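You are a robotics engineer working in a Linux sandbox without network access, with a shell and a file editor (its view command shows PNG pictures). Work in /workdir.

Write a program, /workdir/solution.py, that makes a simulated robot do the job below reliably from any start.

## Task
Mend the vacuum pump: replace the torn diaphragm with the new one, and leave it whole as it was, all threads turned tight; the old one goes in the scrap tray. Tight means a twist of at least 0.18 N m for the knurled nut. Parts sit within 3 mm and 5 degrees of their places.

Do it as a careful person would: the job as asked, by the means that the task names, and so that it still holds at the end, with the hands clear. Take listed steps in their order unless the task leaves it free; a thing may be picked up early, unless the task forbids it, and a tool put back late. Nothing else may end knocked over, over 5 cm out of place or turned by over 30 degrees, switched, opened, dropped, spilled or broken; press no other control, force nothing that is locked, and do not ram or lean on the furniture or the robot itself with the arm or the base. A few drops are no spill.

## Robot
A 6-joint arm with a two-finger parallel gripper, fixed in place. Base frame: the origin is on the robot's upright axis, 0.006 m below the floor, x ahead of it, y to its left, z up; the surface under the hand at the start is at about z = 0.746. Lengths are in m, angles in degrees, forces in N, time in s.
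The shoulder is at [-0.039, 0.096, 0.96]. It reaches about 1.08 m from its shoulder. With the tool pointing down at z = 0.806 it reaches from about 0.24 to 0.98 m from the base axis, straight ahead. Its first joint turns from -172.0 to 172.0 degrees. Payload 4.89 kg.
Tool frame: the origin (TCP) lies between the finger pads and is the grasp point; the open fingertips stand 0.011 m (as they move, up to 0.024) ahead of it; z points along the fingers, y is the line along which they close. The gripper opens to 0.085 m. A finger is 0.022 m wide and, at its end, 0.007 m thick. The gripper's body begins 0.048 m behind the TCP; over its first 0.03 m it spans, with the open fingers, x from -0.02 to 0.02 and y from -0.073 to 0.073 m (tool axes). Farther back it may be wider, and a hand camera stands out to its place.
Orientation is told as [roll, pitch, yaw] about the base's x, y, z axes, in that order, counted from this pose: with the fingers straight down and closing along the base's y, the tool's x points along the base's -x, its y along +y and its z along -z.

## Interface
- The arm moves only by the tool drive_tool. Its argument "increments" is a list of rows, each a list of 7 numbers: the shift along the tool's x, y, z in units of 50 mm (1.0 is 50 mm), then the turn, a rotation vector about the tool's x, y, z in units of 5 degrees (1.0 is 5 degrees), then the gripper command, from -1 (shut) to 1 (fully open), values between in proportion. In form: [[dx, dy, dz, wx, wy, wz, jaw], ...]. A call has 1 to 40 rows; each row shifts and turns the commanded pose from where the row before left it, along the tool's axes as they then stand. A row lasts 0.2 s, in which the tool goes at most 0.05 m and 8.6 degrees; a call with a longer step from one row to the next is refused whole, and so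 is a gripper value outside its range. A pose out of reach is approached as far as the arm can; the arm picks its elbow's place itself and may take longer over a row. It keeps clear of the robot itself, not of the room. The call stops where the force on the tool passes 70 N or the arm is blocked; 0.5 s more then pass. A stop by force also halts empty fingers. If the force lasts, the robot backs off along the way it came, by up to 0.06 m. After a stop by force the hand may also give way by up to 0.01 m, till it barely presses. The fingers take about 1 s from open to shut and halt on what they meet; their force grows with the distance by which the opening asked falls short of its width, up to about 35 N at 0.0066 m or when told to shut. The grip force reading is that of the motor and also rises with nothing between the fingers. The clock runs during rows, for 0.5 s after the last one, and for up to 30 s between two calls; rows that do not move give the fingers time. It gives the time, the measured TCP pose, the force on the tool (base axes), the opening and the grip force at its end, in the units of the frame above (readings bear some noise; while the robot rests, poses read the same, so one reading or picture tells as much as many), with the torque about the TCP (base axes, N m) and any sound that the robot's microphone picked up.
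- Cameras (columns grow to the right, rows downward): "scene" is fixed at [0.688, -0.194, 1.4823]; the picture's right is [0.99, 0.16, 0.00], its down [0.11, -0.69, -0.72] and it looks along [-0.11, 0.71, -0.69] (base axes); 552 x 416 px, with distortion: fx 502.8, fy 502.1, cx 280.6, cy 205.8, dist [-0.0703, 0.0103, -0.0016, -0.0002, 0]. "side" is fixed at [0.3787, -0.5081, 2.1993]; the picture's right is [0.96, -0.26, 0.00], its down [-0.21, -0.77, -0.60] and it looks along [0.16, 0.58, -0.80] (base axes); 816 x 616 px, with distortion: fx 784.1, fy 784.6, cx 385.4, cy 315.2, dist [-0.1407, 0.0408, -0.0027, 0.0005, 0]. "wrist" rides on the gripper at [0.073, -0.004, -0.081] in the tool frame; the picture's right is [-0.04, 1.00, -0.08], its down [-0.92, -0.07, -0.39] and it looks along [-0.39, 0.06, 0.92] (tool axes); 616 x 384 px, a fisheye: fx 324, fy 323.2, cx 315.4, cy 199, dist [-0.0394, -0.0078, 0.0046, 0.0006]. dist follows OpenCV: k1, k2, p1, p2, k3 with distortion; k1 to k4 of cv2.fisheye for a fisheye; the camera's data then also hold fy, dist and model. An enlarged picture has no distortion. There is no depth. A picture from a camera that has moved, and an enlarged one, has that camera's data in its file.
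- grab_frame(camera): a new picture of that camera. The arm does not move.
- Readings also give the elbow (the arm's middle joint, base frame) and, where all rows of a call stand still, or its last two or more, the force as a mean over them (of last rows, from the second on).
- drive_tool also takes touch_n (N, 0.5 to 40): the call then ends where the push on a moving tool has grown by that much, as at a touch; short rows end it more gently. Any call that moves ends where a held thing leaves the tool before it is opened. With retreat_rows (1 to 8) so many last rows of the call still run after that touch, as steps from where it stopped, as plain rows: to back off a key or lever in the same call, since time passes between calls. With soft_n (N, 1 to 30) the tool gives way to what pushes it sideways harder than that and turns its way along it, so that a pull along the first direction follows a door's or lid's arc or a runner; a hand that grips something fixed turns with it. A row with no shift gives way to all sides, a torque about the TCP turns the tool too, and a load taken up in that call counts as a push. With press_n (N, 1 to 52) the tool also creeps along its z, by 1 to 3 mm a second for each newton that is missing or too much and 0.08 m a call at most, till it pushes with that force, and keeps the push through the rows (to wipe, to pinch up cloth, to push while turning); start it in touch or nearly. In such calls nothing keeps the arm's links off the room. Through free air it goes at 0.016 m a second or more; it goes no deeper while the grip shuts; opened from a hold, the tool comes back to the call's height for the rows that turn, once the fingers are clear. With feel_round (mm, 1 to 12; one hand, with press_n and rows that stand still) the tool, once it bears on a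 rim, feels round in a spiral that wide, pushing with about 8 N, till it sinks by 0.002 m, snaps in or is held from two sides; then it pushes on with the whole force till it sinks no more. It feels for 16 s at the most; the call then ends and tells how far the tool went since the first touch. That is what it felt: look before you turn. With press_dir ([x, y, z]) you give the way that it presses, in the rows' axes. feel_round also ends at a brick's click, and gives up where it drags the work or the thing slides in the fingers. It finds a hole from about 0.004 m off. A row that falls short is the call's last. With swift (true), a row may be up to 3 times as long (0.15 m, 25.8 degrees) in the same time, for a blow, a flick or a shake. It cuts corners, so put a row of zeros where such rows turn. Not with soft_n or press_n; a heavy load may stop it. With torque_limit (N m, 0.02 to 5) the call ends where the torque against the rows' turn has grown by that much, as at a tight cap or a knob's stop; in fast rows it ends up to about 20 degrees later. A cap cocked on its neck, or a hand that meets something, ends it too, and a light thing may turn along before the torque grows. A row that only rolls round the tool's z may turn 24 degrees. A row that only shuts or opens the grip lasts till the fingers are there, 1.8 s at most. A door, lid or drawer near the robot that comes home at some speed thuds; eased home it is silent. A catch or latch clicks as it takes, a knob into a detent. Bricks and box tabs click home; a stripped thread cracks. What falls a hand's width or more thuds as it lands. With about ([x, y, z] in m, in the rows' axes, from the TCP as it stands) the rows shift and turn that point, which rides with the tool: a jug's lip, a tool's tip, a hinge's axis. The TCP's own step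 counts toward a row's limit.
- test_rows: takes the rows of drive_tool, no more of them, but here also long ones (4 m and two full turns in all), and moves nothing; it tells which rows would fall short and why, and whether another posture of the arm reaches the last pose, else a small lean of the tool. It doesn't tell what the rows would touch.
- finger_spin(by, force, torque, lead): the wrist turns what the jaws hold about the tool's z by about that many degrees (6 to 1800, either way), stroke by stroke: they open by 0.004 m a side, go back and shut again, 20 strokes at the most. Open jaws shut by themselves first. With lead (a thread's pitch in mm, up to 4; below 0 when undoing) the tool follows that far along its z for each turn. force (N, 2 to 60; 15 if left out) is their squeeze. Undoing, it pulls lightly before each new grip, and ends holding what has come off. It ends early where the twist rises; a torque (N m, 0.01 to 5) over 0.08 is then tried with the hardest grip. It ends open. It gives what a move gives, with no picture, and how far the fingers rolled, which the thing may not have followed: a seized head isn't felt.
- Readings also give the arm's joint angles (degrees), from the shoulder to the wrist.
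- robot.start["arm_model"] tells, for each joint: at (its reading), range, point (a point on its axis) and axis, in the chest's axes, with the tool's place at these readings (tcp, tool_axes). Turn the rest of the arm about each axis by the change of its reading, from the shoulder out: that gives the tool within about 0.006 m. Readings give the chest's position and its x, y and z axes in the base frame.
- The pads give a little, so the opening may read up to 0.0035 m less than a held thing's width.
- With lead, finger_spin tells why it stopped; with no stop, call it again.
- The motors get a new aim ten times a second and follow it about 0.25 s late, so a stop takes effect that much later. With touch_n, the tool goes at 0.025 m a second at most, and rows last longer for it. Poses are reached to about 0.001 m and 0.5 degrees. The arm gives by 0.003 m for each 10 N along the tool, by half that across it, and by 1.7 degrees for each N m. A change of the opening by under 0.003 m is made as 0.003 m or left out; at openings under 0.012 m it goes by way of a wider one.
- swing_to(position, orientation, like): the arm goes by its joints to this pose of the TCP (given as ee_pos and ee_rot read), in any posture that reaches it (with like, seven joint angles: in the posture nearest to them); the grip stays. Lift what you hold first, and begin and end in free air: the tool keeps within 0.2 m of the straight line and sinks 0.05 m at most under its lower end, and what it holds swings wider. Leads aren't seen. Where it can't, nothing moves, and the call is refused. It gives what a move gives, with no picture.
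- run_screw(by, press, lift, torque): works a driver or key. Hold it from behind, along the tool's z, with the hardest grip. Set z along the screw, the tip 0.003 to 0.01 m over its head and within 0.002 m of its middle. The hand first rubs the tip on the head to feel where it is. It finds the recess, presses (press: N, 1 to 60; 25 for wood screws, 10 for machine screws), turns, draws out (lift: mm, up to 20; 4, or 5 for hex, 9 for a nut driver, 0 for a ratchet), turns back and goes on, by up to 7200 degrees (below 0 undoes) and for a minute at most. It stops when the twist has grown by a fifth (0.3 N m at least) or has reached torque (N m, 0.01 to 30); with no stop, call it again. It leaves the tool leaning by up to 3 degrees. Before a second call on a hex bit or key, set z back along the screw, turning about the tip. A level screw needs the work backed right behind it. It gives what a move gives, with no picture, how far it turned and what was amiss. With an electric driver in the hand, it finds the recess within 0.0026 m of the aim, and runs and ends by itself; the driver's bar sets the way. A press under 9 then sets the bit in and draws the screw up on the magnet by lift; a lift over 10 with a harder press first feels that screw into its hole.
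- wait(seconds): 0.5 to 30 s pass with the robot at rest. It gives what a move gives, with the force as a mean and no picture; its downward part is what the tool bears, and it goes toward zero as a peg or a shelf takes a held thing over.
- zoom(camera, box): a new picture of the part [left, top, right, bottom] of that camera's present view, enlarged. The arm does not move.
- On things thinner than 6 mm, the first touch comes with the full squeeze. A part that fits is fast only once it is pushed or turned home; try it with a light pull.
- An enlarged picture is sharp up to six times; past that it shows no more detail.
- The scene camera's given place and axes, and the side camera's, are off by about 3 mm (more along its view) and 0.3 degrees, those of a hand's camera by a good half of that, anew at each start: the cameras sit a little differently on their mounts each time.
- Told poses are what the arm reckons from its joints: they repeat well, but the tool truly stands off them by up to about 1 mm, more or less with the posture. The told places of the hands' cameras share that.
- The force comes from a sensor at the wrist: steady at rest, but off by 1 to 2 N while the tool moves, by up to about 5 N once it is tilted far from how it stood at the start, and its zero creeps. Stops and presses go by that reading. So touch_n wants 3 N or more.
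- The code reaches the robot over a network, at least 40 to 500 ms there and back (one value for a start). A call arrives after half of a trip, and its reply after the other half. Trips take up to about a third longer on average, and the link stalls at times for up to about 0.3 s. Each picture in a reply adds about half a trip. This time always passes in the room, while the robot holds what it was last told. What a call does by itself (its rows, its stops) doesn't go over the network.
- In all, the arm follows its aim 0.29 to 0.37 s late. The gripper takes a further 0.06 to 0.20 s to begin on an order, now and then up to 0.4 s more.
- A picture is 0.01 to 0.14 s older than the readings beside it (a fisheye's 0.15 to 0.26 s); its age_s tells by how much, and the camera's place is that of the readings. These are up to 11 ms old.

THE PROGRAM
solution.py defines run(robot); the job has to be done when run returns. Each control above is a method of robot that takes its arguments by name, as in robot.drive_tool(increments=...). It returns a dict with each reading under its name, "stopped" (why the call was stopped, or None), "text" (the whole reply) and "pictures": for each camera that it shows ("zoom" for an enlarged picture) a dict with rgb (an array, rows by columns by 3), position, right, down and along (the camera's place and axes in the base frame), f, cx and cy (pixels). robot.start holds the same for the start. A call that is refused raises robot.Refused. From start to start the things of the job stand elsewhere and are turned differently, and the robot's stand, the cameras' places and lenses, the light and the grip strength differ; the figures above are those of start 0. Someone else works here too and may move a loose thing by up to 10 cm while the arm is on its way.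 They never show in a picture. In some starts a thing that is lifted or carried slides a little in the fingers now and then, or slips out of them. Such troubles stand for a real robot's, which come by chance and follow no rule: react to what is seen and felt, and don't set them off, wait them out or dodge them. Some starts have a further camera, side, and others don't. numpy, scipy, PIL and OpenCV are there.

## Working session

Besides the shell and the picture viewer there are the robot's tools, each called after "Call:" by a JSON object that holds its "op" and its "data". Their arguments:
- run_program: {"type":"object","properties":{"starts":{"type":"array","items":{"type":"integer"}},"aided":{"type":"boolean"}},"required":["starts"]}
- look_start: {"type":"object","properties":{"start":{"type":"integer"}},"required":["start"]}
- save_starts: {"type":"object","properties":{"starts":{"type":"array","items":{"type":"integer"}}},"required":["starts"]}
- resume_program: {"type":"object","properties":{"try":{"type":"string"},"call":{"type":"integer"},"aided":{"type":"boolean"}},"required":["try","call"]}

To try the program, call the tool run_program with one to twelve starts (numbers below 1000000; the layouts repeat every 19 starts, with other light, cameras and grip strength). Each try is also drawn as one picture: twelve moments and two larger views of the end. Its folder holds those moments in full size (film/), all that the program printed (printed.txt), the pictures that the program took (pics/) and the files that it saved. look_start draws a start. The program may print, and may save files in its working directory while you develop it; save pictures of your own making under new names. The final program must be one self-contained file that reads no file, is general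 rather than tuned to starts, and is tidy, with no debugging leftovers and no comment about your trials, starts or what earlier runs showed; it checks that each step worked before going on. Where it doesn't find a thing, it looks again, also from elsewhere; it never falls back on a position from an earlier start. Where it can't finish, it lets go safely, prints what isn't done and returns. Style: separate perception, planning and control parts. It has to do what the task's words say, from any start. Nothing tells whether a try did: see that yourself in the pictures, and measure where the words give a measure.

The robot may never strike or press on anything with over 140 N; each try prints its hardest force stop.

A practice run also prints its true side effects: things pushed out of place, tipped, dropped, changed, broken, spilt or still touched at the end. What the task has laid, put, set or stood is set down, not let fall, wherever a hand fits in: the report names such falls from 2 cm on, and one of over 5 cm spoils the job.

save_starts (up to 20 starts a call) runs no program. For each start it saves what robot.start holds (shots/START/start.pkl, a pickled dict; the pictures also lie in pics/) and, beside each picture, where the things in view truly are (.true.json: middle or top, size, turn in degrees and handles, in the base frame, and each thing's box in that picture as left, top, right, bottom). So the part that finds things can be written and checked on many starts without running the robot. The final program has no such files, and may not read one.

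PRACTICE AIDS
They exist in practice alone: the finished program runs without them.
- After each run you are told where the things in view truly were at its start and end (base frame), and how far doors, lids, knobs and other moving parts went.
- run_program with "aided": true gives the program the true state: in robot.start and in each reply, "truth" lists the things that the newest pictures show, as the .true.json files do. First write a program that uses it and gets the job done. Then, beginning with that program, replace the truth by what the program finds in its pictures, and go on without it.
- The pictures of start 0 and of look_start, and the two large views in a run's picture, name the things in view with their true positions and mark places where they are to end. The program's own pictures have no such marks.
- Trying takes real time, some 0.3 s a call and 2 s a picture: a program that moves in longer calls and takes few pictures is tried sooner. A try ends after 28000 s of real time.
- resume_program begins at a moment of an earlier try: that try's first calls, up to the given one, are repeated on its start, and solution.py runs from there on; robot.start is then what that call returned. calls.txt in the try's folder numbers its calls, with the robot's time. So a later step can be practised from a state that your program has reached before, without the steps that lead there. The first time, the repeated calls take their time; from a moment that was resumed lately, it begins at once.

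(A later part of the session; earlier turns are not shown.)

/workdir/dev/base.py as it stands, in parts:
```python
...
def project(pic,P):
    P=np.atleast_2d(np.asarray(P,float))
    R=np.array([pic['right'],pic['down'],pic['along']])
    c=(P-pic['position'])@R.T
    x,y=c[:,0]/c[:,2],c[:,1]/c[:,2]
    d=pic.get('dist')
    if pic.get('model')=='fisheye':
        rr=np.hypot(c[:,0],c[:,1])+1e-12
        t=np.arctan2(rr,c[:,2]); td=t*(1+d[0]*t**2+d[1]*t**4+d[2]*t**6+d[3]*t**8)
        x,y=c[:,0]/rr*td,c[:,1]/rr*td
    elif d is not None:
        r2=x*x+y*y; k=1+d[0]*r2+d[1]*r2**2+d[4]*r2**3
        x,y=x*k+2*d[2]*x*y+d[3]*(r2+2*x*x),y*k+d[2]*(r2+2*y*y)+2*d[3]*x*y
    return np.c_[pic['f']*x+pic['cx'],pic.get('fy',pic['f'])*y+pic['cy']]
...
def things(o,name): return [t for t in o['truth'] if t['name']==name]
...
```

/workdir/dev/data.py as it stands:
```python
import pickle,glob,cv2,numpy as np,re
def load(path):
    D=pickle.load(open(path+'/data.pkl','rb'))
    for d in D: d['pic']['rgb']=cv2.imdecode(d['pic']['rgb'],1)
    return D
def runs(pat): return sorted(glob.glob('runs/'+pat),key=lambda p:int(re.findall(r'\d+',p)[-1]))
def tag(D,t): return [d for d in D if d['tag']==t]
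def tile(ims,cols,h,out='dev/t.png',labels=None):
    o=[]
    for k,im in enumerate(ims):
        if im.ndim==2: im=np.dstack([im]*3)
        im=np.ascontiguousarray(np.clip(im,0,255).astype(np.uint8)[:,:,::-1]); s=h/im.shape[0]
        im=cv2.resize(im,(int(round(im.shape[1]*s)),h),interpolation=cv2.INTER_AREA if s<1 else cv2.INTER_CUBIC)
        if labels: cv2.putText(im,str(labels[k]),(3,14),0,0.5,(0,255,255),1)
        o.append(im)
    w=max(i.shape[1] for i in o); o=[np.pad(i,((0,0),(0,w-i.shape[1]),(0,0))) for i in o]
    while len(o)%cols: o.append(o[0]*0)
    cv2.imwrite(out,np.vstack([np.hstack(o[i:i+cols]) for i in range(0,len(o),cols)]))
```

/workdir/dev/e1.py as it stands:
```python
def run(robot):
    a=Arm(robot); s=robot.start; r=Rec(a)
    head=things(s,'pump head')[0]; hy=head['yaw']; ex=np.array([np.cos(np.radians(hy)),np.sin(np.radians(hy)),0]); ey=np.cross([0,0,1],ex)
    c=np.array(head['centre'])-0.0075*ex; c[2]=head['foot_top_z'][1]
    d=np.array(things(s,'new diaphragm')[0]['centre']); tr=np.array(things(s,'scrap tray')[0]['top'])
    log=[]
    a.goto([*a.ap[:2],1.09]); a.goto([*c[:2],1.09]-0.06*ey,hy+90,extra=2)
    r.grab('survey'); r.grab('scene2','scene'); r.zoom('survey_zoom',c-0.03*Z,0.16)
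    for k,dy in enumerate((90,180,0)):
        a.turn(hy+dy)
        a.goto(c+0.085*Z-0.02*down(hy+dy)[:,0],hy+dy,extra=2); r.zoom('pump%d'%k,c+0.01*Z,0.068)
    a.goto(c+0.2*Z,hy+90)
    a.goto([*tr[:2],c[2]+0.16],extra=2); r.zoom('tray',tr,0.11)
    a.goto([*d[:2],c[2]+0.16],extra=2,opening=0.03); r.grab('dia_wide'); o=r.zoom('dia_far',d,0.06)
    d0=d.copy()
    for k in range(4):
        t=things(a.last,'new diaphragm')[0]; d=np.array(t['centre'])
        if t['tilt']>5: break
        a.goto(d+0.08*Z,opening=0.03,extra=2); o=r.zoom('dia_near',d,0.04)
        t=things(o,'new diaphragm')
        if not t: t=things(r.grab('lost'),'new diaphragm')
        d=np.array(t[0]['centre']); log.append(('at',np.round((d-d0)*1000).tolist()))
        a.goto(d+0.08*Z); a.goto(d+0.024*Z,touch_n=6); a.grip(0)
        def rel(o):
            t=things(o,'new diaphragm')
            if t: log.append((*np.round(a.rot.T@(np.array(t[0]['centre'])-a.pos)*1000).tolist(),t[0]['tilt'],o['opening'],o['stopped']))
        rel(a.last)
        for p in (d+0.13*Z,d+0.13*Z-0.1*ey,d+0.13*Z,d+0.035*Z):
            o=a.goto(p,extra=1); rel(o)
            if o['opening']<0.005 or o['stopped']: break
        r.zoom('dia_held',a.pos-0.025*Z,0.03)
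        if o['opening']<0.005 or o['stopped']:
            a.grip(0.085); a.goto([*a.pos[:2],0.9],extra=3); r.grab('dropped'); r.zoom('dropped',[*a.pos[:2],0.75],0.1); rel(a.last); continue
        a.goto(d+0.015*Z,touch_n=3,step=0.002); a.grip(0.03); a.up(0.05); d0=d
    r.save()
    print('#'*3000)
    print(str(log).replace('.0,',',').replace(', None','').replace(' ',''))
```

View /workdir/dev/t.png

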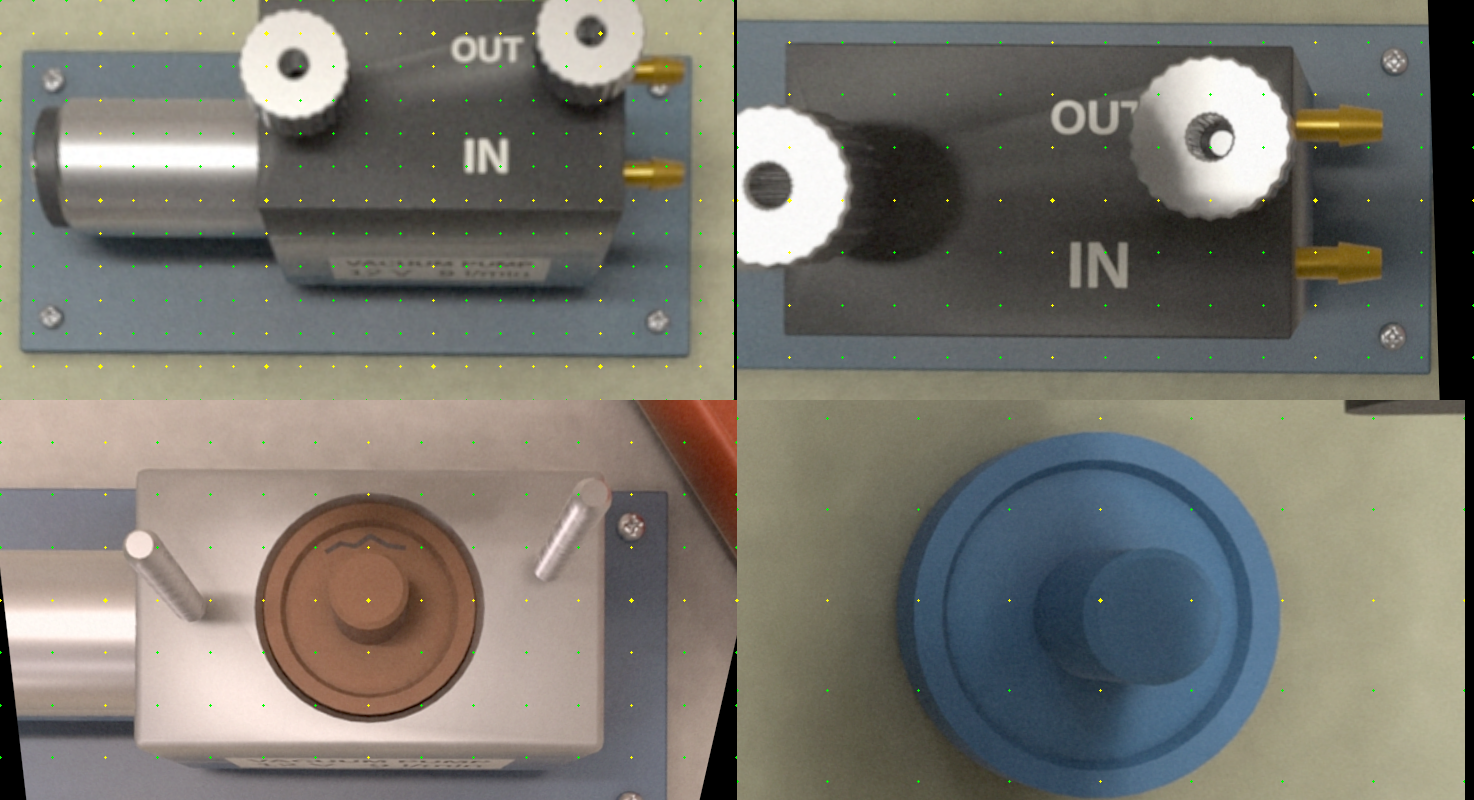

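```bash
cd /workdir; mkdir -p src; cat > src/1_geometry.py <<'E'
"""Mend the vacuum pump: nuts off, head off, swap the diaphragm, head on, nuts tight.

Geometry    poses, simple solids and the shapes of the parts and of the hand
Perception  finds those shapes in pictures by their edges and colours
Planning    chooses resting places, grasps and routes
Control     moves the hand, feels for contact and turns threads
Job         the steps of the repair, each one checked before the next

Lengths are in metres and angles in degrees; shapes are drawn in millimetres.
"""
from dataclasses import dataclass, replace
from functools import cached_property, lru_cache
from itertools import product

import cv2
import numpy as np
from scipy import ndimage
from scipy.spatial.transform import Rotation


class Trouble(Exception):
    """A step that could not be done."""


# ======================================================================================
# Geometry
# ======================================================================================

MM = 0.001
X, Y, UP = np.eye(3)
POINTING_DOWN = np.diag([-1.0, 1.0, -1.0])


def length(vectors):
    return np.linalg.norm(vectors, axis=-1)


def unit(vectors):
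    return vectors / np.maximum(length(vectors), 1e-12)[..., None]


def turn(axis, degrees=1.0):
    return Rotation.from_rotvec(np.multiply(axis, degrees), degrees=True).as_matrix()


def heading(vector):
    return np.degrees(np.arctan2(vector[1], vector[0]))


def wrap(degrees):
    return (degrees + 180.0) % 360.0 - 180.0


def at_height(point, z):
    return np.array([point[0], point[1], z])


def apart(a, b):
    """Level distance between two points."""
    return float(length(a[:2] - b[:2]))


def hand_down(yaw):
    return turn(UP, yaw) @ POINTING_DOWN


@dataclass(frozen=True, eq=False)
class Pose:
    position: np.ndarray
    axes: np.ndarray

    def __matmul__(self, other):
        return Pose(self.apply(other.position), self.axes @ other.axes)

    def apply(self, points):
        return np.asarray(points) @ self.axes.T + self.position

    def local(self, points):
        return (points - self.position) @ self.axes

    def inverse(self):
        return Pose(-self.position @ self.axes, self.axes.T)

    def shifted(self, offset):
        return Pose(self.position + offset, self.axes)

    def at_height(self, z):
        return Pose(at_height(self.position, z), self.axes)


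class Box:
    def __init__(self, x, y, z):
        self.spans = np.array([sorted(x), sorted(y), sorted(z)], float)

    def distance(self, points):
        beyond = np.maximum(self.spans[:, 0] - points, points - self.spans[:, 1])
        return length(np.maximum(beyond, 0)) + np.minimum(beyond.max(axis=-1), 0)

    def edges(self, eye):
        corners = np.array(list(product(*self.spans)))
        return [line(corners[i], corners[i + bit])
                for i in range(8) for bit in (1, 2, 4) if not i & bit]


class Cylinder:
    def __init__(self, foot, top, radius):
        self.foot, self.top, self.radius = np.array(foot, float), np.array(top, float), radius
        self.axis, self.height = unit(self.top - self.foot), length(self.top - self.foot)

    def distance(self, points):
        along = (points - self.foot) @ self.axis
        radial = length(points - self.foot - along[..., None] * self.axis) - self.radius
        axial = np.maximum(-along, along - self.height)
        return (np.hypot(np.maximum(radial, 0), np.maximum(axial, 0))
                + np.minimum(np.maximum(radial, axial), 0))

    def edges(self, eye):
        found = [ring(end, self.radius, self.axis) for end in (self.foot, self.top)]
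        across = np.cross(self.axis, eye - self.foot)
        if length(across) > 2 * self.radius:
            front = self.radius / length(across)
            for side in (-1, 1):
                rim = self.radius * (side * np.sqrt(1 - front ** 2) * unit(across)
                                     + front * np.cross(unit(across), self.axis))
                found.append(line(self.foot + rim, self.top + rim))
        return found


def line(start, end):
    """Points along an edge, and the edge's direction at each."""
    count = int(np.clip(length(end - start), 3, 50))
    share = (np.arange(count)[:, None] + 0.5) / count
    return start + share * (end - start), np.tile(unit(end - start), (count, 1))


def ring(centre, radius, axis=UP):
    """Points round a circular edge, and the edge's direction at each."""
    angles = np.linspace(0, 2 * np.pi, int(np.clip(7 * radius, 29, 97)), endpoint=False)[:, None]
    first = unit(np.cross(Y, axis))
    outward = np.cos(angles) * first + np.sin(angles) * np.cross(axis, first)
    return np.asarray(centre) + radius * outward, np.cross(axis, outward)


def post(x, y, z, radius):
    return Cylinder((x, y, z[0]), (x, y, z[1]), radius)


@dataclass(frozen=True, eq=False)
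class Shape:
    solids: tuple
    marks: tuple = ()       # edges within faces: bores and grooves

    def distance(self, points):
        return np.min([solid.distance(points) for solid in self.solids], axis=0)

    def edges(self, eye):
        curves = [curve for solid in self.solids for curve in solid.edges(eye)] + list(self.marks)
        return tuple(np.vstack(column) for column in zip(*curves))


@dataclass(frozen=True, eq=False)
class Body:
    shape: Shape
    pose: Pose
    scale: float = MM       # metres for each unit of the shape

    def at(self, x, y, z):
        return self.pose.apply(self.scale * np.array([x, y, z]))

    def distance(self, points):
        return self.scale * self.shape.distance(self.pose.local(points) / self.scale)

    def moved(self, pose):
        return replace(self, pose=pose)

    def carrying(self, shape, x=0.0, y=0.0, z=0.0):
        return Body(shape, Pose(self.at(x, y, z), self.pose.axes), self.scale)

    @property
    def position(self):
        return self.pose.position

    @property
    def yaw(self):
        return heading(self.pose.axes[:, 0])

    @property
    def tilt(self):
        return np.degrees(np.arccos(np.clip(self.pose.axes[2, 2], -1, 1)))


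E
cat > src/2_shapes.py <<'E'
# The pump's own frame: on the bench under the diaphragm, x from the motor to the hose barbs.
STUDS = ((-34.0, 0.0), (34.0, 8.0))
DECK_Z, SEAT_Z, STUD_Z = 57.0, 50.0, 92.0
HEAD_HEIGHT, HEAD_WIDTH = 24.0, 52.0
NUT_HEIGHT, NUT_WIDTH = 22.0, 24.6
DISC_HEIGHT, DISC_WIDTH = 7.0, 40.0
KNOB_HEIGHT, KNOB_WIDTH = 20.0, 14.0

PUMP = Shape(
    (Box((-124, 76), (-45, 45), (-9, 3)), Box((-45, 45), (-26, 26), (11, DECK_Z)),
     Cylinder((-100, 0, 32), (-45, 0, 32), 18),
     *(post(x, y, (DECK_Z, STUD_Z), 2.2) for x, y in STUDS)),
    (ring((0, 0, DECK_Z), 21.5),))
HEAD = Shape(
    (Box((-45, 45), (-HEAD_WIDTH / 2, HEAD_WIDTH / 2), (0, HEAD_HEIGHT)),
     *(Cylinder((44, y, 12), (61, y, 12), 3.0) for y in (-13, 13))),
    tuple(ring((x, y, z), 3.6) for x, y in STUDS for z in (0, HEAD_HEIGHT)))
NUT = Shape(
    (post(0, 0, (0, 12), 7), post(0, 0, (11, NUT_HEIGHT), NUT_WIDTH / 2)),
    tuple(ring((0, 0, z), 3.8) for z in (0, NUT_HEIGHT)))
DIAPHRAGM = Shape(
    (post(0, 0, (0, DISC_HEIGHT), DISC_WIDTH / 2), post(0, 0, (5, KNOB_HEIGHT), KNOB_WIDTH / 2)),
    (ring((0, 0, DISC_HEIGHT), 17),))


def tip_reach(opening):
    """How far the fingertips stand ahead of the TCP."""
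    return 0.024 - 0.013 * (max(opening - 0.010, 0) / 0.075) ** 2


@lru_cache(maxsize=None)
def hand_shape(opening):
    """Fingers, knuckles, palm, camera and wrist in the tool's frame."""
    gap, tip = opening / MM / 2, tip_reach(opening) / MM
    solids = [Box((-20, 20), (-45 - 0.7 * gap, 45 + 0.7 * gap), (-80, -48)),
              post(0, 0, (-170, -78), 45), post(0, 0, (-300, -170), 62),
              Box((35, 105), (-25, 25), (-125, -85))]
    for side in (-1, 1):
        solids += [Box((-11.5, 11.5), (side * gap, side * (gap + 8)), (tip - 39, tip)),
                   Box((-9, 9), (side * gap, side * (gap + 15)), (tip - 39, tip - 6)),
                   Box((-20, 20), (side * gap, side * (gap + 36)), (-50, tip - 36))]
    return Shape(tuple(solids))


E
cat > src/3_vision.py <<'E'
# ======================================================================================
# Perception
# ======================================================================================

class View:
    """A picture, its camera, and the hand where that may hide part of it."""

    def __init__(self, picture, correction=None, hand=None):
        self.rgb = picture["rgb"].astype(np.float32)
        axes = np.column_stack([picture[name] for name in ("right", "down", "along")])
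        self.camera = Pose(np.asarray(picture["position"], float),
                           Rotation.from_matrix(axes).as_matrix())
        if correction is not None:
            self.camera = self.camera @ correction
        self.focal = np.array([picture["f"], picture.get("fy", picture["f"])])
        self.centre = np.array([picture["cx"], picture["cy"]])
        self.distortion = picture.get("dist")
        self.fisheye = picture.get("model") == "fisheye"
        self.size = np.array(self.rgb.shape[1::-1])
        self.hand = [] if hand is None else [hand]

    def project(self, points, camera=None):
        local = (camera or self.camera).local(np.asarray(points))
        if self.fisheye:
            angle = np.minimum(np.arctan2(length(local[..., :2]), local[..., 2]), 1.5)
            bent = angle * np.polyval([*self.distortion[3::-1], 1], angle ** 2)
            return unit(local[..., :2]) * bent[..., None] * self.focal + self.centre
        flat = local[..., :2] / np.maximum(local[..., 2:], 1e-4)
        if self.distortion is not None:
            k1, k2, p1, p2, k3 = self.distortion
            x, y = np.clip(flat[..., 0], -1, 1), np.clip(flat[..., 1], -1, 1)
            r2 = x * x + y * y
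            flat = flat * np.polyval([k3, k2, k1, 1], r2)[..., None] + np.stack(
                [2 * p1 * x * y + p2 * (r2 + 2 * x * x), p1 * (r2 + 2 * y * y) + 2 * p2 * x * y], -1)
        return flat * self.focal + self.centre

    def shows(self, pixels, margin=2):
        inside = np.all((pixels >= margin) & (pixels <= self.size - 1 - margin), axis=-1)
        if self.fisheye:
            inside &= length(pixels - self.size / 2) < 0.47 * self.size[0]
        return inside

    def pixel_size(self, points):
        return length(points - self.camera.position) / self.focal[0]

    @cached_property
    def slopes(self):
        smooth = cv2.GaussianBlur(self.rgb, (0, 0), 0.9)
        return [cv2.Sobel(smooth, cv2.CV_32F, *order, scale=1 / 8) for order in ((1, 0), (0, 1))]

    @cached_property
    def grain(self):
        """The slope that noise and texture alone give."""
        return max(0.3, float(np.median(np.hypot(*map(length, self.slopes))[::3, ::3])))

    def hidden(self, points, bodies):
        """Which points lie behind or within one of the bodies."""
        sight = self.camera.position - points
        steps = np.cumsum(np.geomspace(0.4, 14, 22)) * MM
        trail = points[:, None] + steps[:, None] * unit(sight)[:, None]
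        covered = np.zeros(len(points), bool)
        for body in bodies:
            covered |= (body.distance(trail) < -0.1 * MM).any(axis=1)
        return covered

    @cached_property
    def hand_cover(self):
        """For each pixel, the distance from which the hand hides things."""
        cover = np.full(self.rgb.shape[:2], 9.0, np.float32)
        for hand in self.hand:
            for solid in hand.shape.solids:
                rim = hand.pose.apply(hand.scale * Shape((solid,)).edges(np.zeros(3))[0])
                rim = rim[self.camera.local(rim)[:, 2] > 0.015]
                if len(rim) > 2:
                    outline = cv2.convexHull(np.round(self.project(rim)).astype(np.int32))
                    patch = cv2.fillConvexPoly(np.zeros(cover.shape, np.uint8), outline, 1) > 0
                    cover[patch] = np.minimum(cover[patch], length(rim - self.camera.position).min())
        return cv2.erode(cover, np.ones((5, 5), np.uint8))

    def sees(self, points, camera=None):
        """Which points are in the picture and not behind the hand."""
        pixels = self.project(points, camera)
        clear = sample(self.hand_cover, pixels) > length(points - self.camera.position)
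        return self.shows(pixels) & clear

    def visible_edges(self, body, others=()):
        """The body's edge points and directions, in its own frame, that can be seen."""
        points, ways = body.shape.edges(body.pose.local(self.camera.position) / body.scale)
        keep = ~self.hidden(body.pose.apply(body.scale * points), [body, *others])
        return points[keep], ways[keep]

    def nearest_edges(self, pixels, normals, reach):
        """Offsets along the normals to the best edge near each pixel, and whether there is one."""
        offsets = np.arange(-np.ceil(reach) - 1, np.ceil(reach) + 1.1, 0.5)
        probes = pixels[:, None] + offsets[:, None] * normals[:, None]
        right, down = (sample(slope, probes) for slope in self.slopes)
        nx, ny = normals[:, 0, None, None], normals[:, 1, None, None]
        across, along = length(right * nx + down * ny), length(down * nx - right * ny)
        before, here, after = across[:, :-2], across[:, 1:-1], across[:, 2:]
        peaks = (here >= before) & (here > after) & (here > 2.5 * self.grain)
        peaks &= here > 1.3 * along[:, 1:-1]
        merit = peaks * here / (here + 6 * self.grain) * np.exp(-(offsets[1:-1] / reach) ** 2)
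        best = np.arange(len(pixels)), merit.argmax(axis=1)
        bend = np.minimum(before[best] - 2 * here[best] + after[best], -1e-6)
        found = merit[best] > 0
        return offsets[1:-1][best[1]] + found * 0.25 * (before[best] - after[best]) / bend, found


def sample(image, pixels):
    grid = np.clip(pixels, -5, 5000).astype(np.float32)
    if grid.ndim == 2:
        return sample(image, grid[None])[0] if len(grid) else image[0, :0]
    return cv2.remap(image, grid, None, cv2.INTER_LINEAR, borderMode=cv2.BORDER_REPLICATE)


def fit_edges(views, arrange, spread, reach, others=(), remount=None):
    """Adjust values until the edges of the bodies arrange(values) lie on the pictures' edges.

    spread tells how far from zero each value may be expected, reach how far off the edges may
    be at first; remount(values), if given, corrects the cameras along the way.
    Returns the values and, for each body, the share of its edges that the pictures confirm.
    """
    spread = np.asarray(spread, float)
    values = np.zeros(len(spread))

    def camera_of(view, at):
        return view.camera @ remount(at) if remount else view.camera

    def along_normals(at):
        bodies = arrange(at)
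        return np.concatenate([
            (view.project(bodies[k].pose.apply(bodies[k].scale * points), camera_of(view, at))
             * normals).sum(axis=1) for view, k, points, normals in probes])

    for reach in [*np.geomspace(reach, 0.7 * MM, 5), 0.7 * MM]:
        bodies, probes, results = arrange(values), [], []
        for view, (k, body) in product(views, enumerate(bodies)):
            points, ways = view.visible_edges(body, [*bodies[:k], *bodies[k + 1:], *others])
            camera, world = camera_of(view, values), body.pose.apply(body.scale * points)
            seen = view.sees(world, camera)
            if seen.sum() < 8:
                continue
            pixels = view.project(world[seen], camera)
            ahead = view.project(world[seen] + 1e-4 * ways[seen] @ body.pose.axes.T, camera)
            normals = unit(ahead - pixels) @ [[0, 1], [-1, 0]]
            pixel = view.pixel_size(world[seen]).mean()
            window = max(reach / pixel, 1.5)
            offsets, found = view.nearest_edges(pixels, normals, window)
            probes.append((view, k, points[seen], normals))
            results.append([offsets, found, *np.outer([window, k], np.ones(len(found)))])
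        if not probes:
            return values, np.zeros(len(bodies))
        offsets, found, window, owner = np.hstack(results)
        now = along_normals(values)
        slope = np.column_stack([(along_normals(values + 0.01 * step) - now) / 0.01
                                 for step in np.diag(spread)])
        change = np.zeros(len(spread))
        for _ in range(6):
            miss = (offsets - slope @ change) / (0.45 * window)
            weighted = slope.T * (found / (1 + miss ** 2) ** 2 / (0.7 * window) ** 2)
            change = np.linalg.solve(weighted @ slope + np.eye(len(spread)),
                                     weighted @ offsets - values / np.maximum(spread, 1e-12))
        values = values + change * spread
    confirmed = (found > 0) & (np.abs(miss) < 1.5)
    return values, np.array([confirmed[owner == k].sum() / max((owner == k).sum(), 40)
                             for k in range(len(bodies))])


def nudged(body, values):
    """The body shifted by values[:3], turned by values[3:6] and grown by values[6]."""
    pose = Pose(body.position + values[:3], turn(values[3:6]) @ body.pose.axes)
    return Body(body.shape, pose, body.scale * (1 + values[6]))


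def refine(views, body, reach, others=(), rise=1.0 * MM, lean=0.0, spin=5.0, grow=0.0):
    """Fit a body that is roughly in place; returns it and the share of its edges confirmed."""
    values, support = fit_edges(views, lambda at: [nudged(body, at)],
                                [2 * reach, 2 * reach, rise, lean, lean, spin, grow], reach, others)
    return nudged(body, values), support[0]


E
cat src/[123]_*.py > dev/core.py
cat >> dev/data.py <<'E'
def overlay(view,bodies,others=(),gamma=0.7):
    im=(255*(view.rgb/255.)**gamma).astype(np.uint8).copy()
    if view.hand:
        m=(view.hand_cover<5).astype(np.uint8); cs,_=cv2.findContours(m,cv2.RETR_LIST,cv2.CHAIN_APPROX_NONE); cv2.drawContours(im,cs,-1,(255,0,255),1)
    for b in bodies:
        p,_=view.visible_edges(b,[o for o in list(bodies)+list(others) if o is not b]); w=b.pose.apply(b.scale*p)
        if len(w)==0: continue
        for u in view.project(w)[view.sees(w)]: cv2.circle(im,(int(round(u[0]*16)),int(round(u[1]*16))),10,(0,255,0),-1,cv2.LINE_AA,4)
    return im
def thing(d,name): return [t for t in d['truth'] if t['name']==name]
E
cat > dev/dims.py <<'E'
import sys,time; sys.path.insert(0,'dev')
from data import *; from core import *
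def mkview(d,corr=None):
    r=d['read']; tool=Pose(np.array(r['ee_pos']),Rotation.from_euler('xyz',r['ee_rot'],degrees=True).as_matrix()@POINTING_DOWN)
    return View(d['pic'],corr,Body(hand_shape(round(r['opening'],3)),tool))
if __name__=='__main__':
  ims=[];A=[]
  for path in runs('00[89]_*'):
    D=load(path); V=[mkview(tag(D,t)[0]) for t in ('survey_zoom','pump0','pump1','pump2')]
    h=thing(tag(D,'pump0')[0],'pump head')[0]; s=h['size'][0]/106; R=turn(UP,h['yaw'])
    c=np.array(h['centre'])-R@np.array([8,0,69])*s
    P=Body(PUMP,Pose(c,R),s)
    plate=Shape(PUMP.solids[:1]); rest=Shape(PUMP.solids[1:2]); motor=Shape(PUMP.solids[2:3])
    def arrange(v):
        p=nudged(P,v)
        return [replace(p.carrying(plate,v[15],0,v[16]),scale=p.scale*(1+v[23])),p.carrying(HEAD,0,0,57),replace(p.carrying(NUT,-34+v[17],v[18],81+v[7]),scale=p.scale*(1+v[21])),replace(p.carrying(NUT,34+v[19],8+v[20],81+v[8]),scale=p.scale*(1+v[21])),p.carrying(motor,v[24],0,v[22]),p.carrying(rest)]
    rem=lambda v: Pose(v[9:12],turn(v[12:15]))
    t=time.time()
    v,sup=fit_edges(V,arrange,[.005,.005,.005,.2,.2,3,.03,2,2,.002,.002,.003,.25,.25,.25,3,3,1,1,1,1,.02,3,.02,3],0.004,remount=rem)
    p=nudged(P,v); A.append(v)
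    print(path[-7:],'%.1fs'%(time.time()-t),np.round(sup,2),'d',np.round(v[:3]*1000,1),np.round(v[3:7],2),'nut',np.round(v[7:9],1),'cam',np.round(v[9:12]*1000,1),np.round(v[12:15],2))
    if len(ims)<6:
        for w in V[:3] if len(ims)==0 else V[1:]: w.camera=w.camera@rem(v); ims.append(overlay(w,arrange(v)))
  A=np.array(A); print(np.round(np.median(A[:,15:],0),3),np.round(A[:,15:].std(0),3))
  tile(ims,3,616)
E
python3 dev/dims.py
```

```text
_start1 1.3s [0.77 0.78 0.8  0.75 0.66 0.57] d [-0.6  0.  -0.7] [ 0.04  0.08 -0.13 -0.01] nut [1.4 0.6] cam [-2.3  1.3  1. ] [-0.11  0.01 -0.14]
_start2 1.2s [0.7  0.82 0.83 0.76 0.65 0.66] d [ 0.5 -0.2  0.4] [ 0.04 -0.04 -0.08  0.  ] nut [ 0.1 -0.2] cam [0.9 0.5 0.2] [-0.18  0.13 -0.32]
_start3 1.2s [0.8  0.9  0.82 0.81 0.67 0.82] d [-0.3 -0.3  0.1] [ 0.06  0.04 -0.03 -0.  ] nut [-0.   1.8] cam [-2.1  1.4  0.1] [ 0.07  0.14 -0.4 ]
_start4 1.2s [0.75 0.83 0.85 0.78 0.72 0.66] d [0.5 0.  0.9] [ 0.07 -0.17  0.2  -0.01] nut [0.4 1.7] cam [-0.7  1.9  0.6] [ 0.02 -0.01 -0.17]
_start5 1.2s [0.73 0.86 0.85 0.8  0.72 0.69] d [-0.5  0.6  0.7] [ 0.    0.02  0.24 -0.  ] nut [0.7 0.8] cam [0.9 0.2 0.3] [0.09 0.05 0.24]
_start6 1.2s [0.76 0.89 0.82 0.75 0.72 0.82] d [-0.5  0.3  1.1] [ 0.07  0.03 -0.64  0.  ] nut [0.3 1.1] cam [-2.   1.   1.7] [ 0.05  0.06 -0.02]
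_start7 1.3s [0.78 0.81 0.84 0.79 0.7  0.66] d [ 0.5 -0.3  2. ] [ 0.13 -0.03  0.07 -0.01] nut [0.1 0.2] cam [ 0.3 -1.3 -1.1] [-0.16 -0.1   0.07]
_start8 1.3s [0.76 0.87 0.81 0.76 0.73 0.71] d [ 0.1 -0.6  0.9] [ 0.16 -0.03 -0.22 -0.  ] nut [-0.1  0.3] cam [-1.8 -0.8 -1.2] [ 0.05 -0.08  0.12]
_start9 1.3s [0.73 0.82 0.83 0.79 0.72 0.69] d [-0.   0.5  1.5] [ 0.16  0.12 -0.41 -0.  ] nut [-0.   0.2] cam [-0.4  1.   0.5] [ 0.05 -0.16  0.23]
start10 1.3s [0.75 0.75 0.84 0.78 0.72 0.61] d [-0.3  0.   2.3] [ 0.08  0.12 -0.62 -0.  ] nut [-0.2  1. ] cam [ 0.5 -0.8 -0.1] [0.18 0.07 0.21]
start11 1.3s [0.78 0.83 0.83 0.81 0.66 0.64] d [-0.3  0.8 -0.8] [ 0.17  0.07 -0.59 -0.  ] nut [ 0.8 -0.2] cam [-1.7 -0.6 -0.6] [-0.07  0.05  0.17]
start12 1.3s [0.77 0.87 0.84 0.81 0.73 0.8 ] d [0.4 0.1 0.7] [-0.    0.03  0.18 -0.  ] nut [ 0.3 -0.1] cam [ 0.4 -0.4  1.3] [-0.16  0.22 -0.31]
start13 1.3s [0.74 0.87 0.86 0.82 0.75 0.74] d [-0.2  0.6  3.8] [ 0.09 -0.02  0.35 -0.01] nut [2.1 2.2] cam [-1.5  0.1  0.5] [0.01 0.14 0.04]
start14 1.3s [0.76 0.87 0.82 0.79 0.73 0.68] d [-0.3  0.3  1.6] [ 0.08  0.06  0.34 -0.  ] nut [-0.1  0.7] cam [0.8 0.1 0.3] [ 0.06 -0.03  0.09]
start15 1.2s [0.83 0.86 0.85 0.79 0.75 0.73] d [ 0.8 -0.8  1.3] [-0.07 -0.07  0.38 -0.01] nut [0.4 2. ] cam [-1.1  2.1  2.3] [ 0.11  0.07 -0.41]
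start16 1.3s [0.69 0.86 0.82 0.73 0.64 0.77] d [-0.2  0.3  3. ] [ 0.01  0.06 -0.13 -0.01] nut [0.6 0.8] cam [1.6 1.1 2. ] [ 0.06 -0.12  0.36]
[-0.884  0.692 -0.145 -0.03  -0.072 -0.146 -0.006  0.831  0.005 -1.337] [0.188 1.179 0.066 0.026 0.099 0.075 0.003 0.235 0.005 0.376]
```

View /workdir/dev/t.png

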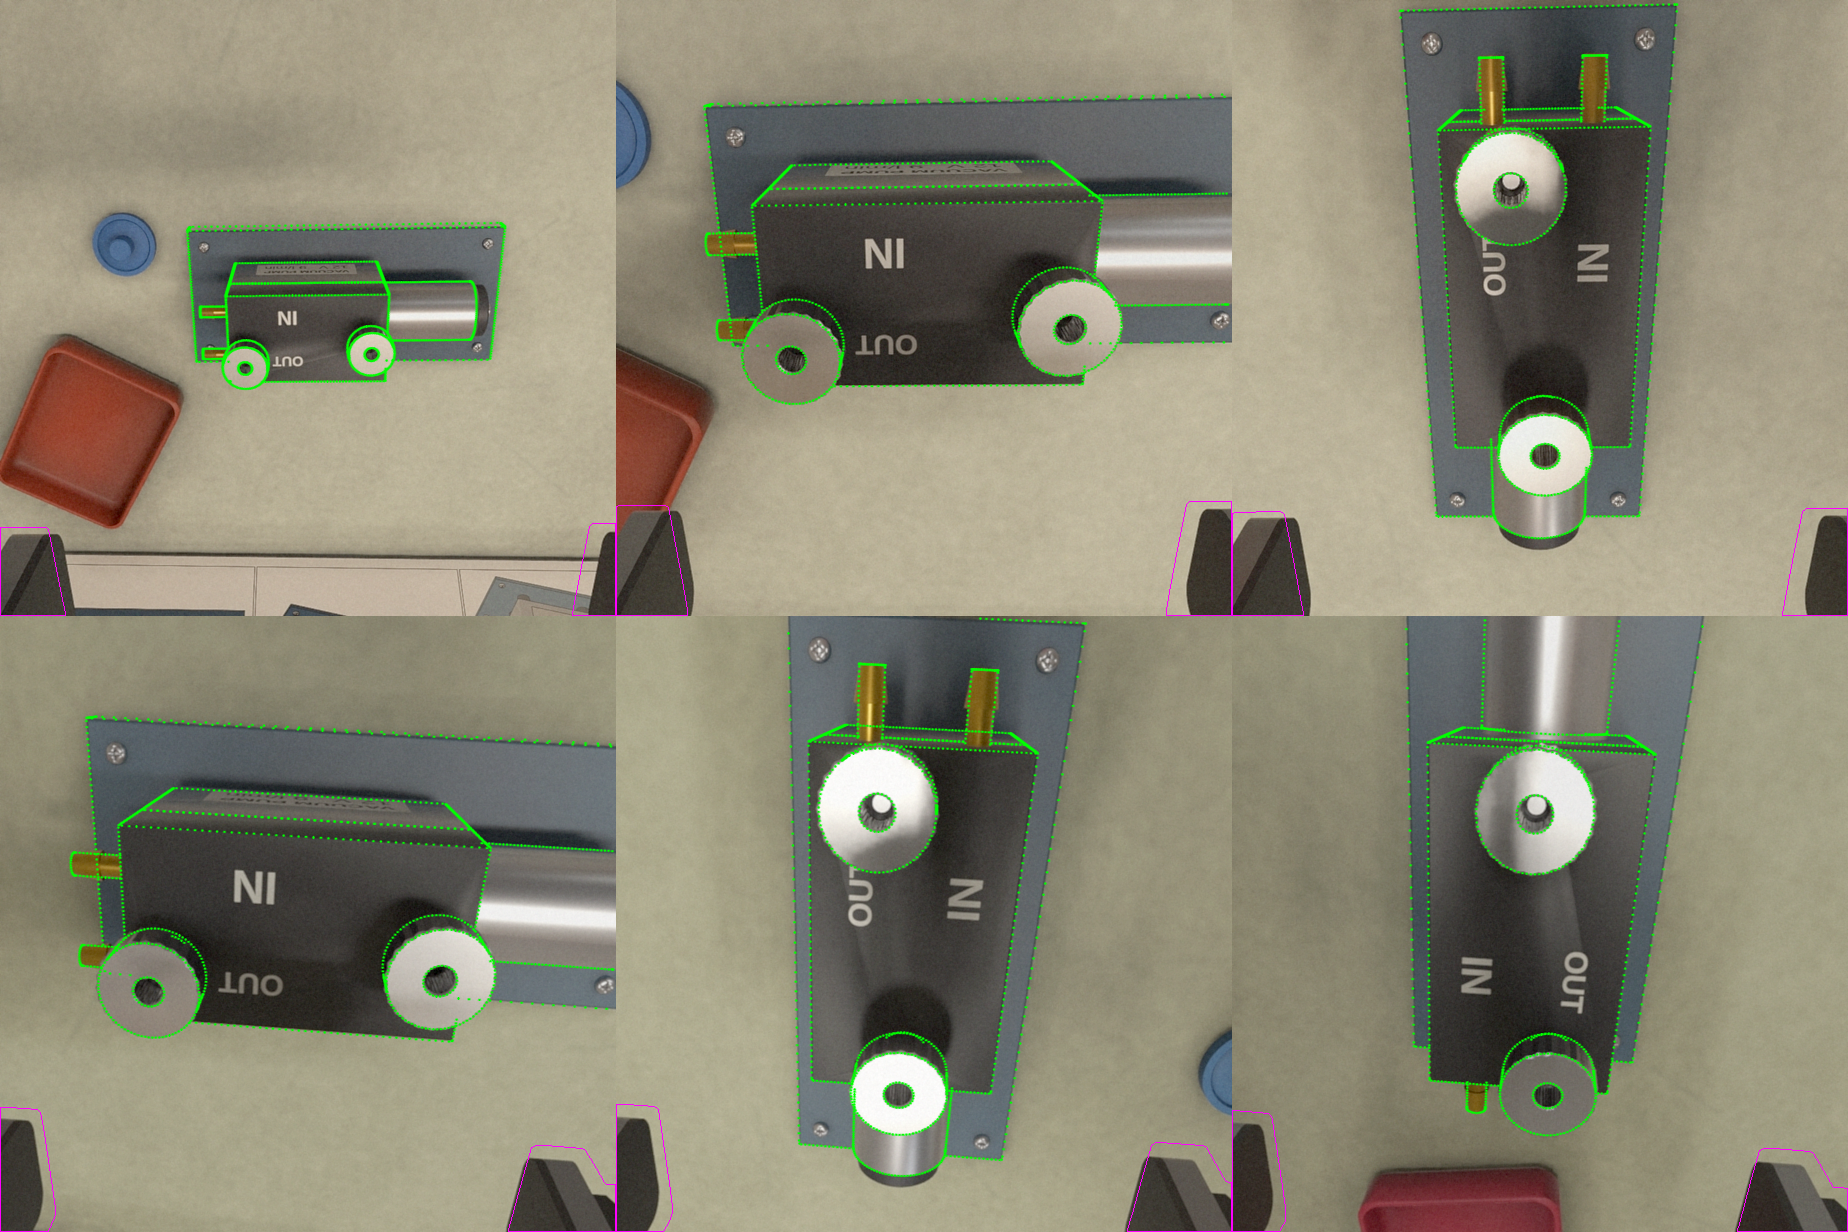

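```bash
cd /workdir; python3 - <<'E'
s=open('src/1_geometry.py').read()
s=s.replace('''    def edges(self, eye):
        corners =''','''    def blocks(self, points, sights):
        enter, leave = crossing(points, sights, self.spans[:, 0] + SKIN, self.spans[:, 1] - SKIN)
        return np.maximum(enter.max(axis=1), 0) < np.minimum(leave.min(axis=1), 1)

    def edges(self, eye):
        corners =''')
s=s.replace('''    def edges(self, eye):
        found = [ring''','''    def blocks(self, points, sights):
        along, climb = (points - self.foot) @ self.axis, sights @ self.axis
        enter, leave = crossing(along, climb, SKIN, self.height - SKIN)
        out, way = points - self.foot - np.outer(along, self.axis), sights - np.outer(climb, self.axis)
        speed = np.maximum(length(way), 1e-9)
        nearest = -(out * way).sum(axis=1) / speed ** 2
        room = (self.radius - SKIN) ** 2 - length(out + nearest[:, None] * way) ** 2
        half = np.sqrt(np.maximum(room, 0)) / speed
        return (np.maximum(np.maximum(enter, nearest - half), 0)
                < np.minimum(np.minimum(leave, nearest + half), 1))

    def edges(self, eye):
        found = [ring''')
s=s.replace('''def line(start, end):''','''def crossing(start, way, low, high):
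    """The multiples of way at which a ray from start enters and leaves the span."""
    way = np.where(np.abs(way) < 1e-9, 1e-9, way)
    return np.sort([(low - start) / way, (high - start) / way], axis=0)


def line(start, end):''')
s=s.replace('''    def edges(self, eye):
        curves =''','''    def blocks(self, points, eye):
        return np.any([solid.blocks(points, eye - points) for solid in self.solids], axis=0)

    def edges(self, eye):
        curves =''')
s=s.replace('''    def distance(self, points):
        return self.scale * self.shape.distance(self.pose.local(points) / self.scale)
''','''    def local(self, points):
        return self.pose.local(points) / self.scale

    def distance(self, points):
        return self.scale * self.shape.distance(self.local(points))

    def hides(self, points, eye):
        return self.shape.blocks(self.local(points), self.local(eye))
''')
s=s.replace("X, Y, UP =","SKIN = 0.1                  # a solid hides only what lies behind more than this much of it\nX, Y, UP =")
open('src/1_geometry.py','w').write(s)
s=open('src/3_vision.py').read()
i=s.index('    def hidden(self'); j=s.index('    @cached_property\n    def hand_cover')
s=s[:i]+s[j:]
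s=s.replace('''body.shape.edges(body.pose.local(self.camera.position) / body.scale)
        keep = ~self.hidden(body.pose.apply(body.scale * points), [body, *others])
''','''body.shape.edges(body.local(eye))
        world = body.pose.apply(body.scale * points)
        keep = ~np.any([other.hides(world, eye) for other in (body, *others)], axis=0)
''').replace('''that can be seen."""
''','''that can be seen."""
        eye = self.camera.position
''')
s+='''class Plan:
    """A picture redrawn as seen from straight above, true to scale at one height."""

    def __init__(self, view, centre, radius, cell):
        self.view, self.centre, self.cell = view, np.asarray(centre, float), cell
        self.half = int(np.ceil(radius / cell))
        steps = np.arange(-self.half, self.half + 1) * cell
        self.points = self.centre + steps[None, :, None] * X + steps[:, None, None] * Y
        blur = max(0.3, 0.45 * cell / view.pixel_size(self.centre))
        self.rgb = sample(cv2.GaussianBlur(view.rgb, (0, 0), blur), view.project(self.points))
        self.seen = view.sees(self.points)

    def cells(self, points):
        """Column and row at which points of any height appear."""
        eye = self.view.camera.position
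        onto = eye + (points - eye) * ((self.centre[2] - eye[2]) / (points[..., 2:] - eye[2]))
        return (onto - self.centre)[..., :2] / self.cell + self.half

    @cached_property
    def edge_ways(self):
        """Edge directions as doubled-angle vectors, of length near 1 on every clear edge."""
        right, down = (cv2.Sobel(self.rgb, cv2.CV_32F, *order) for order in ((1, 0), (0, 1)))
        power = (right ** 2 + down ** 2).sum(axis=2)
        floor = 8 * max(np.percentile(power[self.seen], 40), 10) if self.seen.any() else 1
        doubled = np.dstack([(right ** 2 - down ** 2).sum(axis=2), 2 * (right * down).sum(axis=2)])
        doubled *= (self.seen / (power + floor))[..., None]
        return cv2.GaussianBlur(doubled.astype(np.float32), (0, 0), 0.8)

    def match(self, body, radius, others=()):
        """Slide the body sideways to where its edges agree best; returns the merit and the body."""
        points, ways = self.view.visible_edges(body, others)
        if len(points) < 20:
            return 0.0, body
        world = body.pose.apply(body.scale * points)
        cells = self.cells(world)
        dx, dy = unit(self.cells(world + 1e-4 * ways @ body.pose.axes.T) - cells).T
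        cells = np.round(cells).astype(int)
        low, span, slide = cells.min(axis=0), np.ptp(cells, axis=0) + 1, int(radius / self.cell) + 1
        template = np.zeros((span[1], span[0], 2), np.float32)
        np.add.at(template, (cells[:, 1] - low[1], cells[:, 0] - low[0]),
                  np.column_stack([dy * dy - dx * dx, -2 * dx * dy]) / len(cells))
        window = cv2.warpAffine(self.edge_ways, np.column_stack([np.eye(2), slide - low]),
                                tuple(map(int, span + 2 * slide)), flags=cv2.INTER_NEAREST)
        _, merit, _, best = cv2.minMaxLoc(cv2.matchTemplate(window, template, cv2.TM_CCORR))
        shift = np.append(np.subtract(best, slide) * self.cell, 0)
        return merit, body.moved(body.pose.shifted(shift))

    def blobs(self, mask, thinnest):
        """Centre and area of each patch of the mask that is at least so thick."""
        size = max(3, int(thinnest / self.cell) | 1)
        solid = cv2.morphologyEx((mask & self.seen).astype(np.uint8), cv2.MORPH_OPEN,
                                 cv2.getStructuringElement(cv2.MORPH_ELLIPSE, (size, size)))
        count, labels = cv2.connectedComponents(solid)
        return [self.points[labels == label] for label in range(1, count)]


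def distinct(matches, spacing):
    """The best matches, none within spacing of a better one."""
    kept = []
    for merit, body in sorted(matches, key=lambda match: -match[0]):
        if all(apart(body.position, other.position) > spacing for _, other in kept):
            kept.append((merit, body))
    return kept


'''
open('src/3_vision.py','w').write(s)
s=open('src/2_shapes.py').read()
s=s.replace("(-124, 76), (-45, 45), (-9, 3)","(-125, 75), (-45, 45), (0, 3)").replace("(-100, 0, 32), (-45, 0, 32)","(-101, 0, 33), (-45, 0, 33)").replace("24.6","24.5")
open('src/2_shapes.py','w').write(s)
E
cat src/[123]_*.py > dev/core.py
cat > dev/dims2.py <<'E'
from dims import *
def calib(D):
    V=[mkview(tag(D,t)[0]) for t in ('survey_zoom','pump0','pump1','pump2')]
    h=thing(tag(D,'pump0')[0],'pump head')[0]; s=h['size'][0]/106; R=turn(UP,h['yaw'])
    P=Body(PUMP,Pose(np.array(h['centre'])-R@np.array([8,0,69])*s,R),s)
    def arrange(v):
        p=nudged(P,v); return [p,p.carrying(HEAD,0,0,57),p.carrying(NUT,-34,0,81+v[7]),p.carrying(NUT,34,8,81+v[8])]
    rem=lambda v: Pose(v[9:12],turn(v[12:15]))
    v,sup=fit_edges(V,arrange,[.005,.005,.005,.2,.2,3,.03,2,2,.002,.002,.003,.25,.25,.25],0.004,remount=rem)
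    return nudged(P,v),rem(v),v
if __name__=='__main__':
  A=[];ims=[]
  for path in runs('00[89]_*'):
    D=load(path); t=time.time(); p,corr,v0=calib(D); t=time.time()-t
    V=[mkview(tag(D,t)[0],corr) for t in ('dia_far','dia_near')]
    c=np.array(thing(tag(D,'dia_near')[0],'new diaphragm')[0]['centre']); c[2]=p.position[2]
    B=Body(DIAPHRAGM,Pose(c,np.eye(3)),p.scale)
    rings=[(20,0),(20,7),(17,7),(17,4),(7,4),(7,19),(6,20)]
    tiny=(post(0,0,(0,.3),.2),)
    def arrange(v):
        b=nudged(B,[*v[:2],0,0,0,0,0])
        return [replace(b.carrying(Shape(tiny,(ring((0,0,0),r),)),0,0,z+v[2+2*k]),scale=b.scale*(1+v[3+2*k]/r)) for k,(r,z) in enumerate(rings)]
    hid=Body(Shape((post(0,0,(0.5,3),19),post(0,0,(0,18),6.3))),refine(V,B,0.003)[0].pose,B.scale)
    B=hid
    v,sup=fit_edges(V,arrange,[.002,.002]+[1,.5]*len(rings),0.001,others=[hid]); A.append(v[2:])
    print(path[-7:],'%.1f'%t,np.round(v0[:3]*1000,1),np.round((B.position-c)*1000,1),np.round(sup,2))
    if len(ims)<4: ims+=[overlay(V[1],arrange(v),[hid])[100:520,100:520],overlay(mkview(tag(D,'dia_held')[0],corr),[])]
  A=np.array(A); print(np.round(np.median(A,0).reshape(-1,2)+np.array(rings)[:,::-1],2).tolist(),np.round(A.std(0),2))
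  tile(ims,4,450)
E
python3 dev/dims2.py
```

```text
_start1 0.5 [-0.7 -0.1 -0.1] [0.5 0.7 0.5] [0.59 1.   1.   0.94 0.48 0.38 0.23]
_start2 0.5 [ 0.3 -0.2  0.5] [ 0.6 -0.3 -0.2] [0.54 0.99 1.   0.91 0.72 0.4  0.28]
_start3 0.5 [-0.5 -0.2  0.5] [-0.5  0.5  0.4] [0.53 0.99 1.   0.92 0.83 0.43 0.41]
_start4 0.5 [ 0.4 -0.   1.3] [ 0.7 -0.1 -0.1] [0.56 0.99 1.   0.91 0.72 0.35 0.33]
_start5 0.5 [-0.7  0.6  0.9] [0.  0.4 0.7] [0.61 1.   1.   0.89 0.8  0.37 0.31]
_start6 0.5 [-0.5  0.2  1.9] [0.2 0.1 0.4] [0.53 1.   1.   0.96 0.83 0.43 0.29]
_start7 0.5 [ 0.4 -0.5  2.4] [ 0.3 -0.  -0.7] [0.67 1.   1.   0.89 0.85 0.4  0.36]
_start8 0.5 [ 0.  -0.7  0.7] [ 0.  -0.6  0.5] [0.58 1.   1.   0.87 0.69 0.39 0.26]
_start9 0.5 [-0.   0.4  1.5] [0.  0.8 0.2] [0.53 1.   1.   0.89 0.77 0.4  0.39]
start10 0.5 [-0.2 -0.   2.6] [-0.6  0.6 -0.4] [0.58 0.99 0.99 0.94 0.78 0.39 0.35]
start11 0.5 [-0.3  0.7 -0.6] [-0.2  0.6  0.2] [0.5  1.   1.   0.89 0.77 0.41 0.31]
start12 0.5 [0.3 0.2 0.8] [-0.1  0.4 -0.1] [0.58 1.   1.   0.93 0.9  0.4  0.35]
start13 0.5 [-0.3  0.4  4.2] [ 0.  -0.3 -0.6] [0.59 1.   1.   0.93 0.87 0.32 0.31]
start14 0.5 [-0.   0.2  1.9] [ 0.8  1.2 -0.5] [0.56 1.   1.   0.9  0.75 0.51 0.36]
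start15 0.5 [ 0.5 -0.9  1.7] [ 1.  -0.6  0.7] [0.54 1.   1.   0.9  0.74 0.43 0.33]
start16 0.5 [-0.2  0.5  2.8] [-0.  -0.1  0.1] [0.49 0.77 0.78 0.9  0.57 0.36 0.33]
[[0.24, 20.02], [6.67, 20.12], [6.7, 17.04], [4.33, 16.46], [5.5, 6.83], [18.7, 7.03], [19.9, 6.02]] [0.53 0.08 0.31 0.06 0.31 0.05 0.32 0.05 0.29 0.12 0.36 0.04 0.36 0.07]
```

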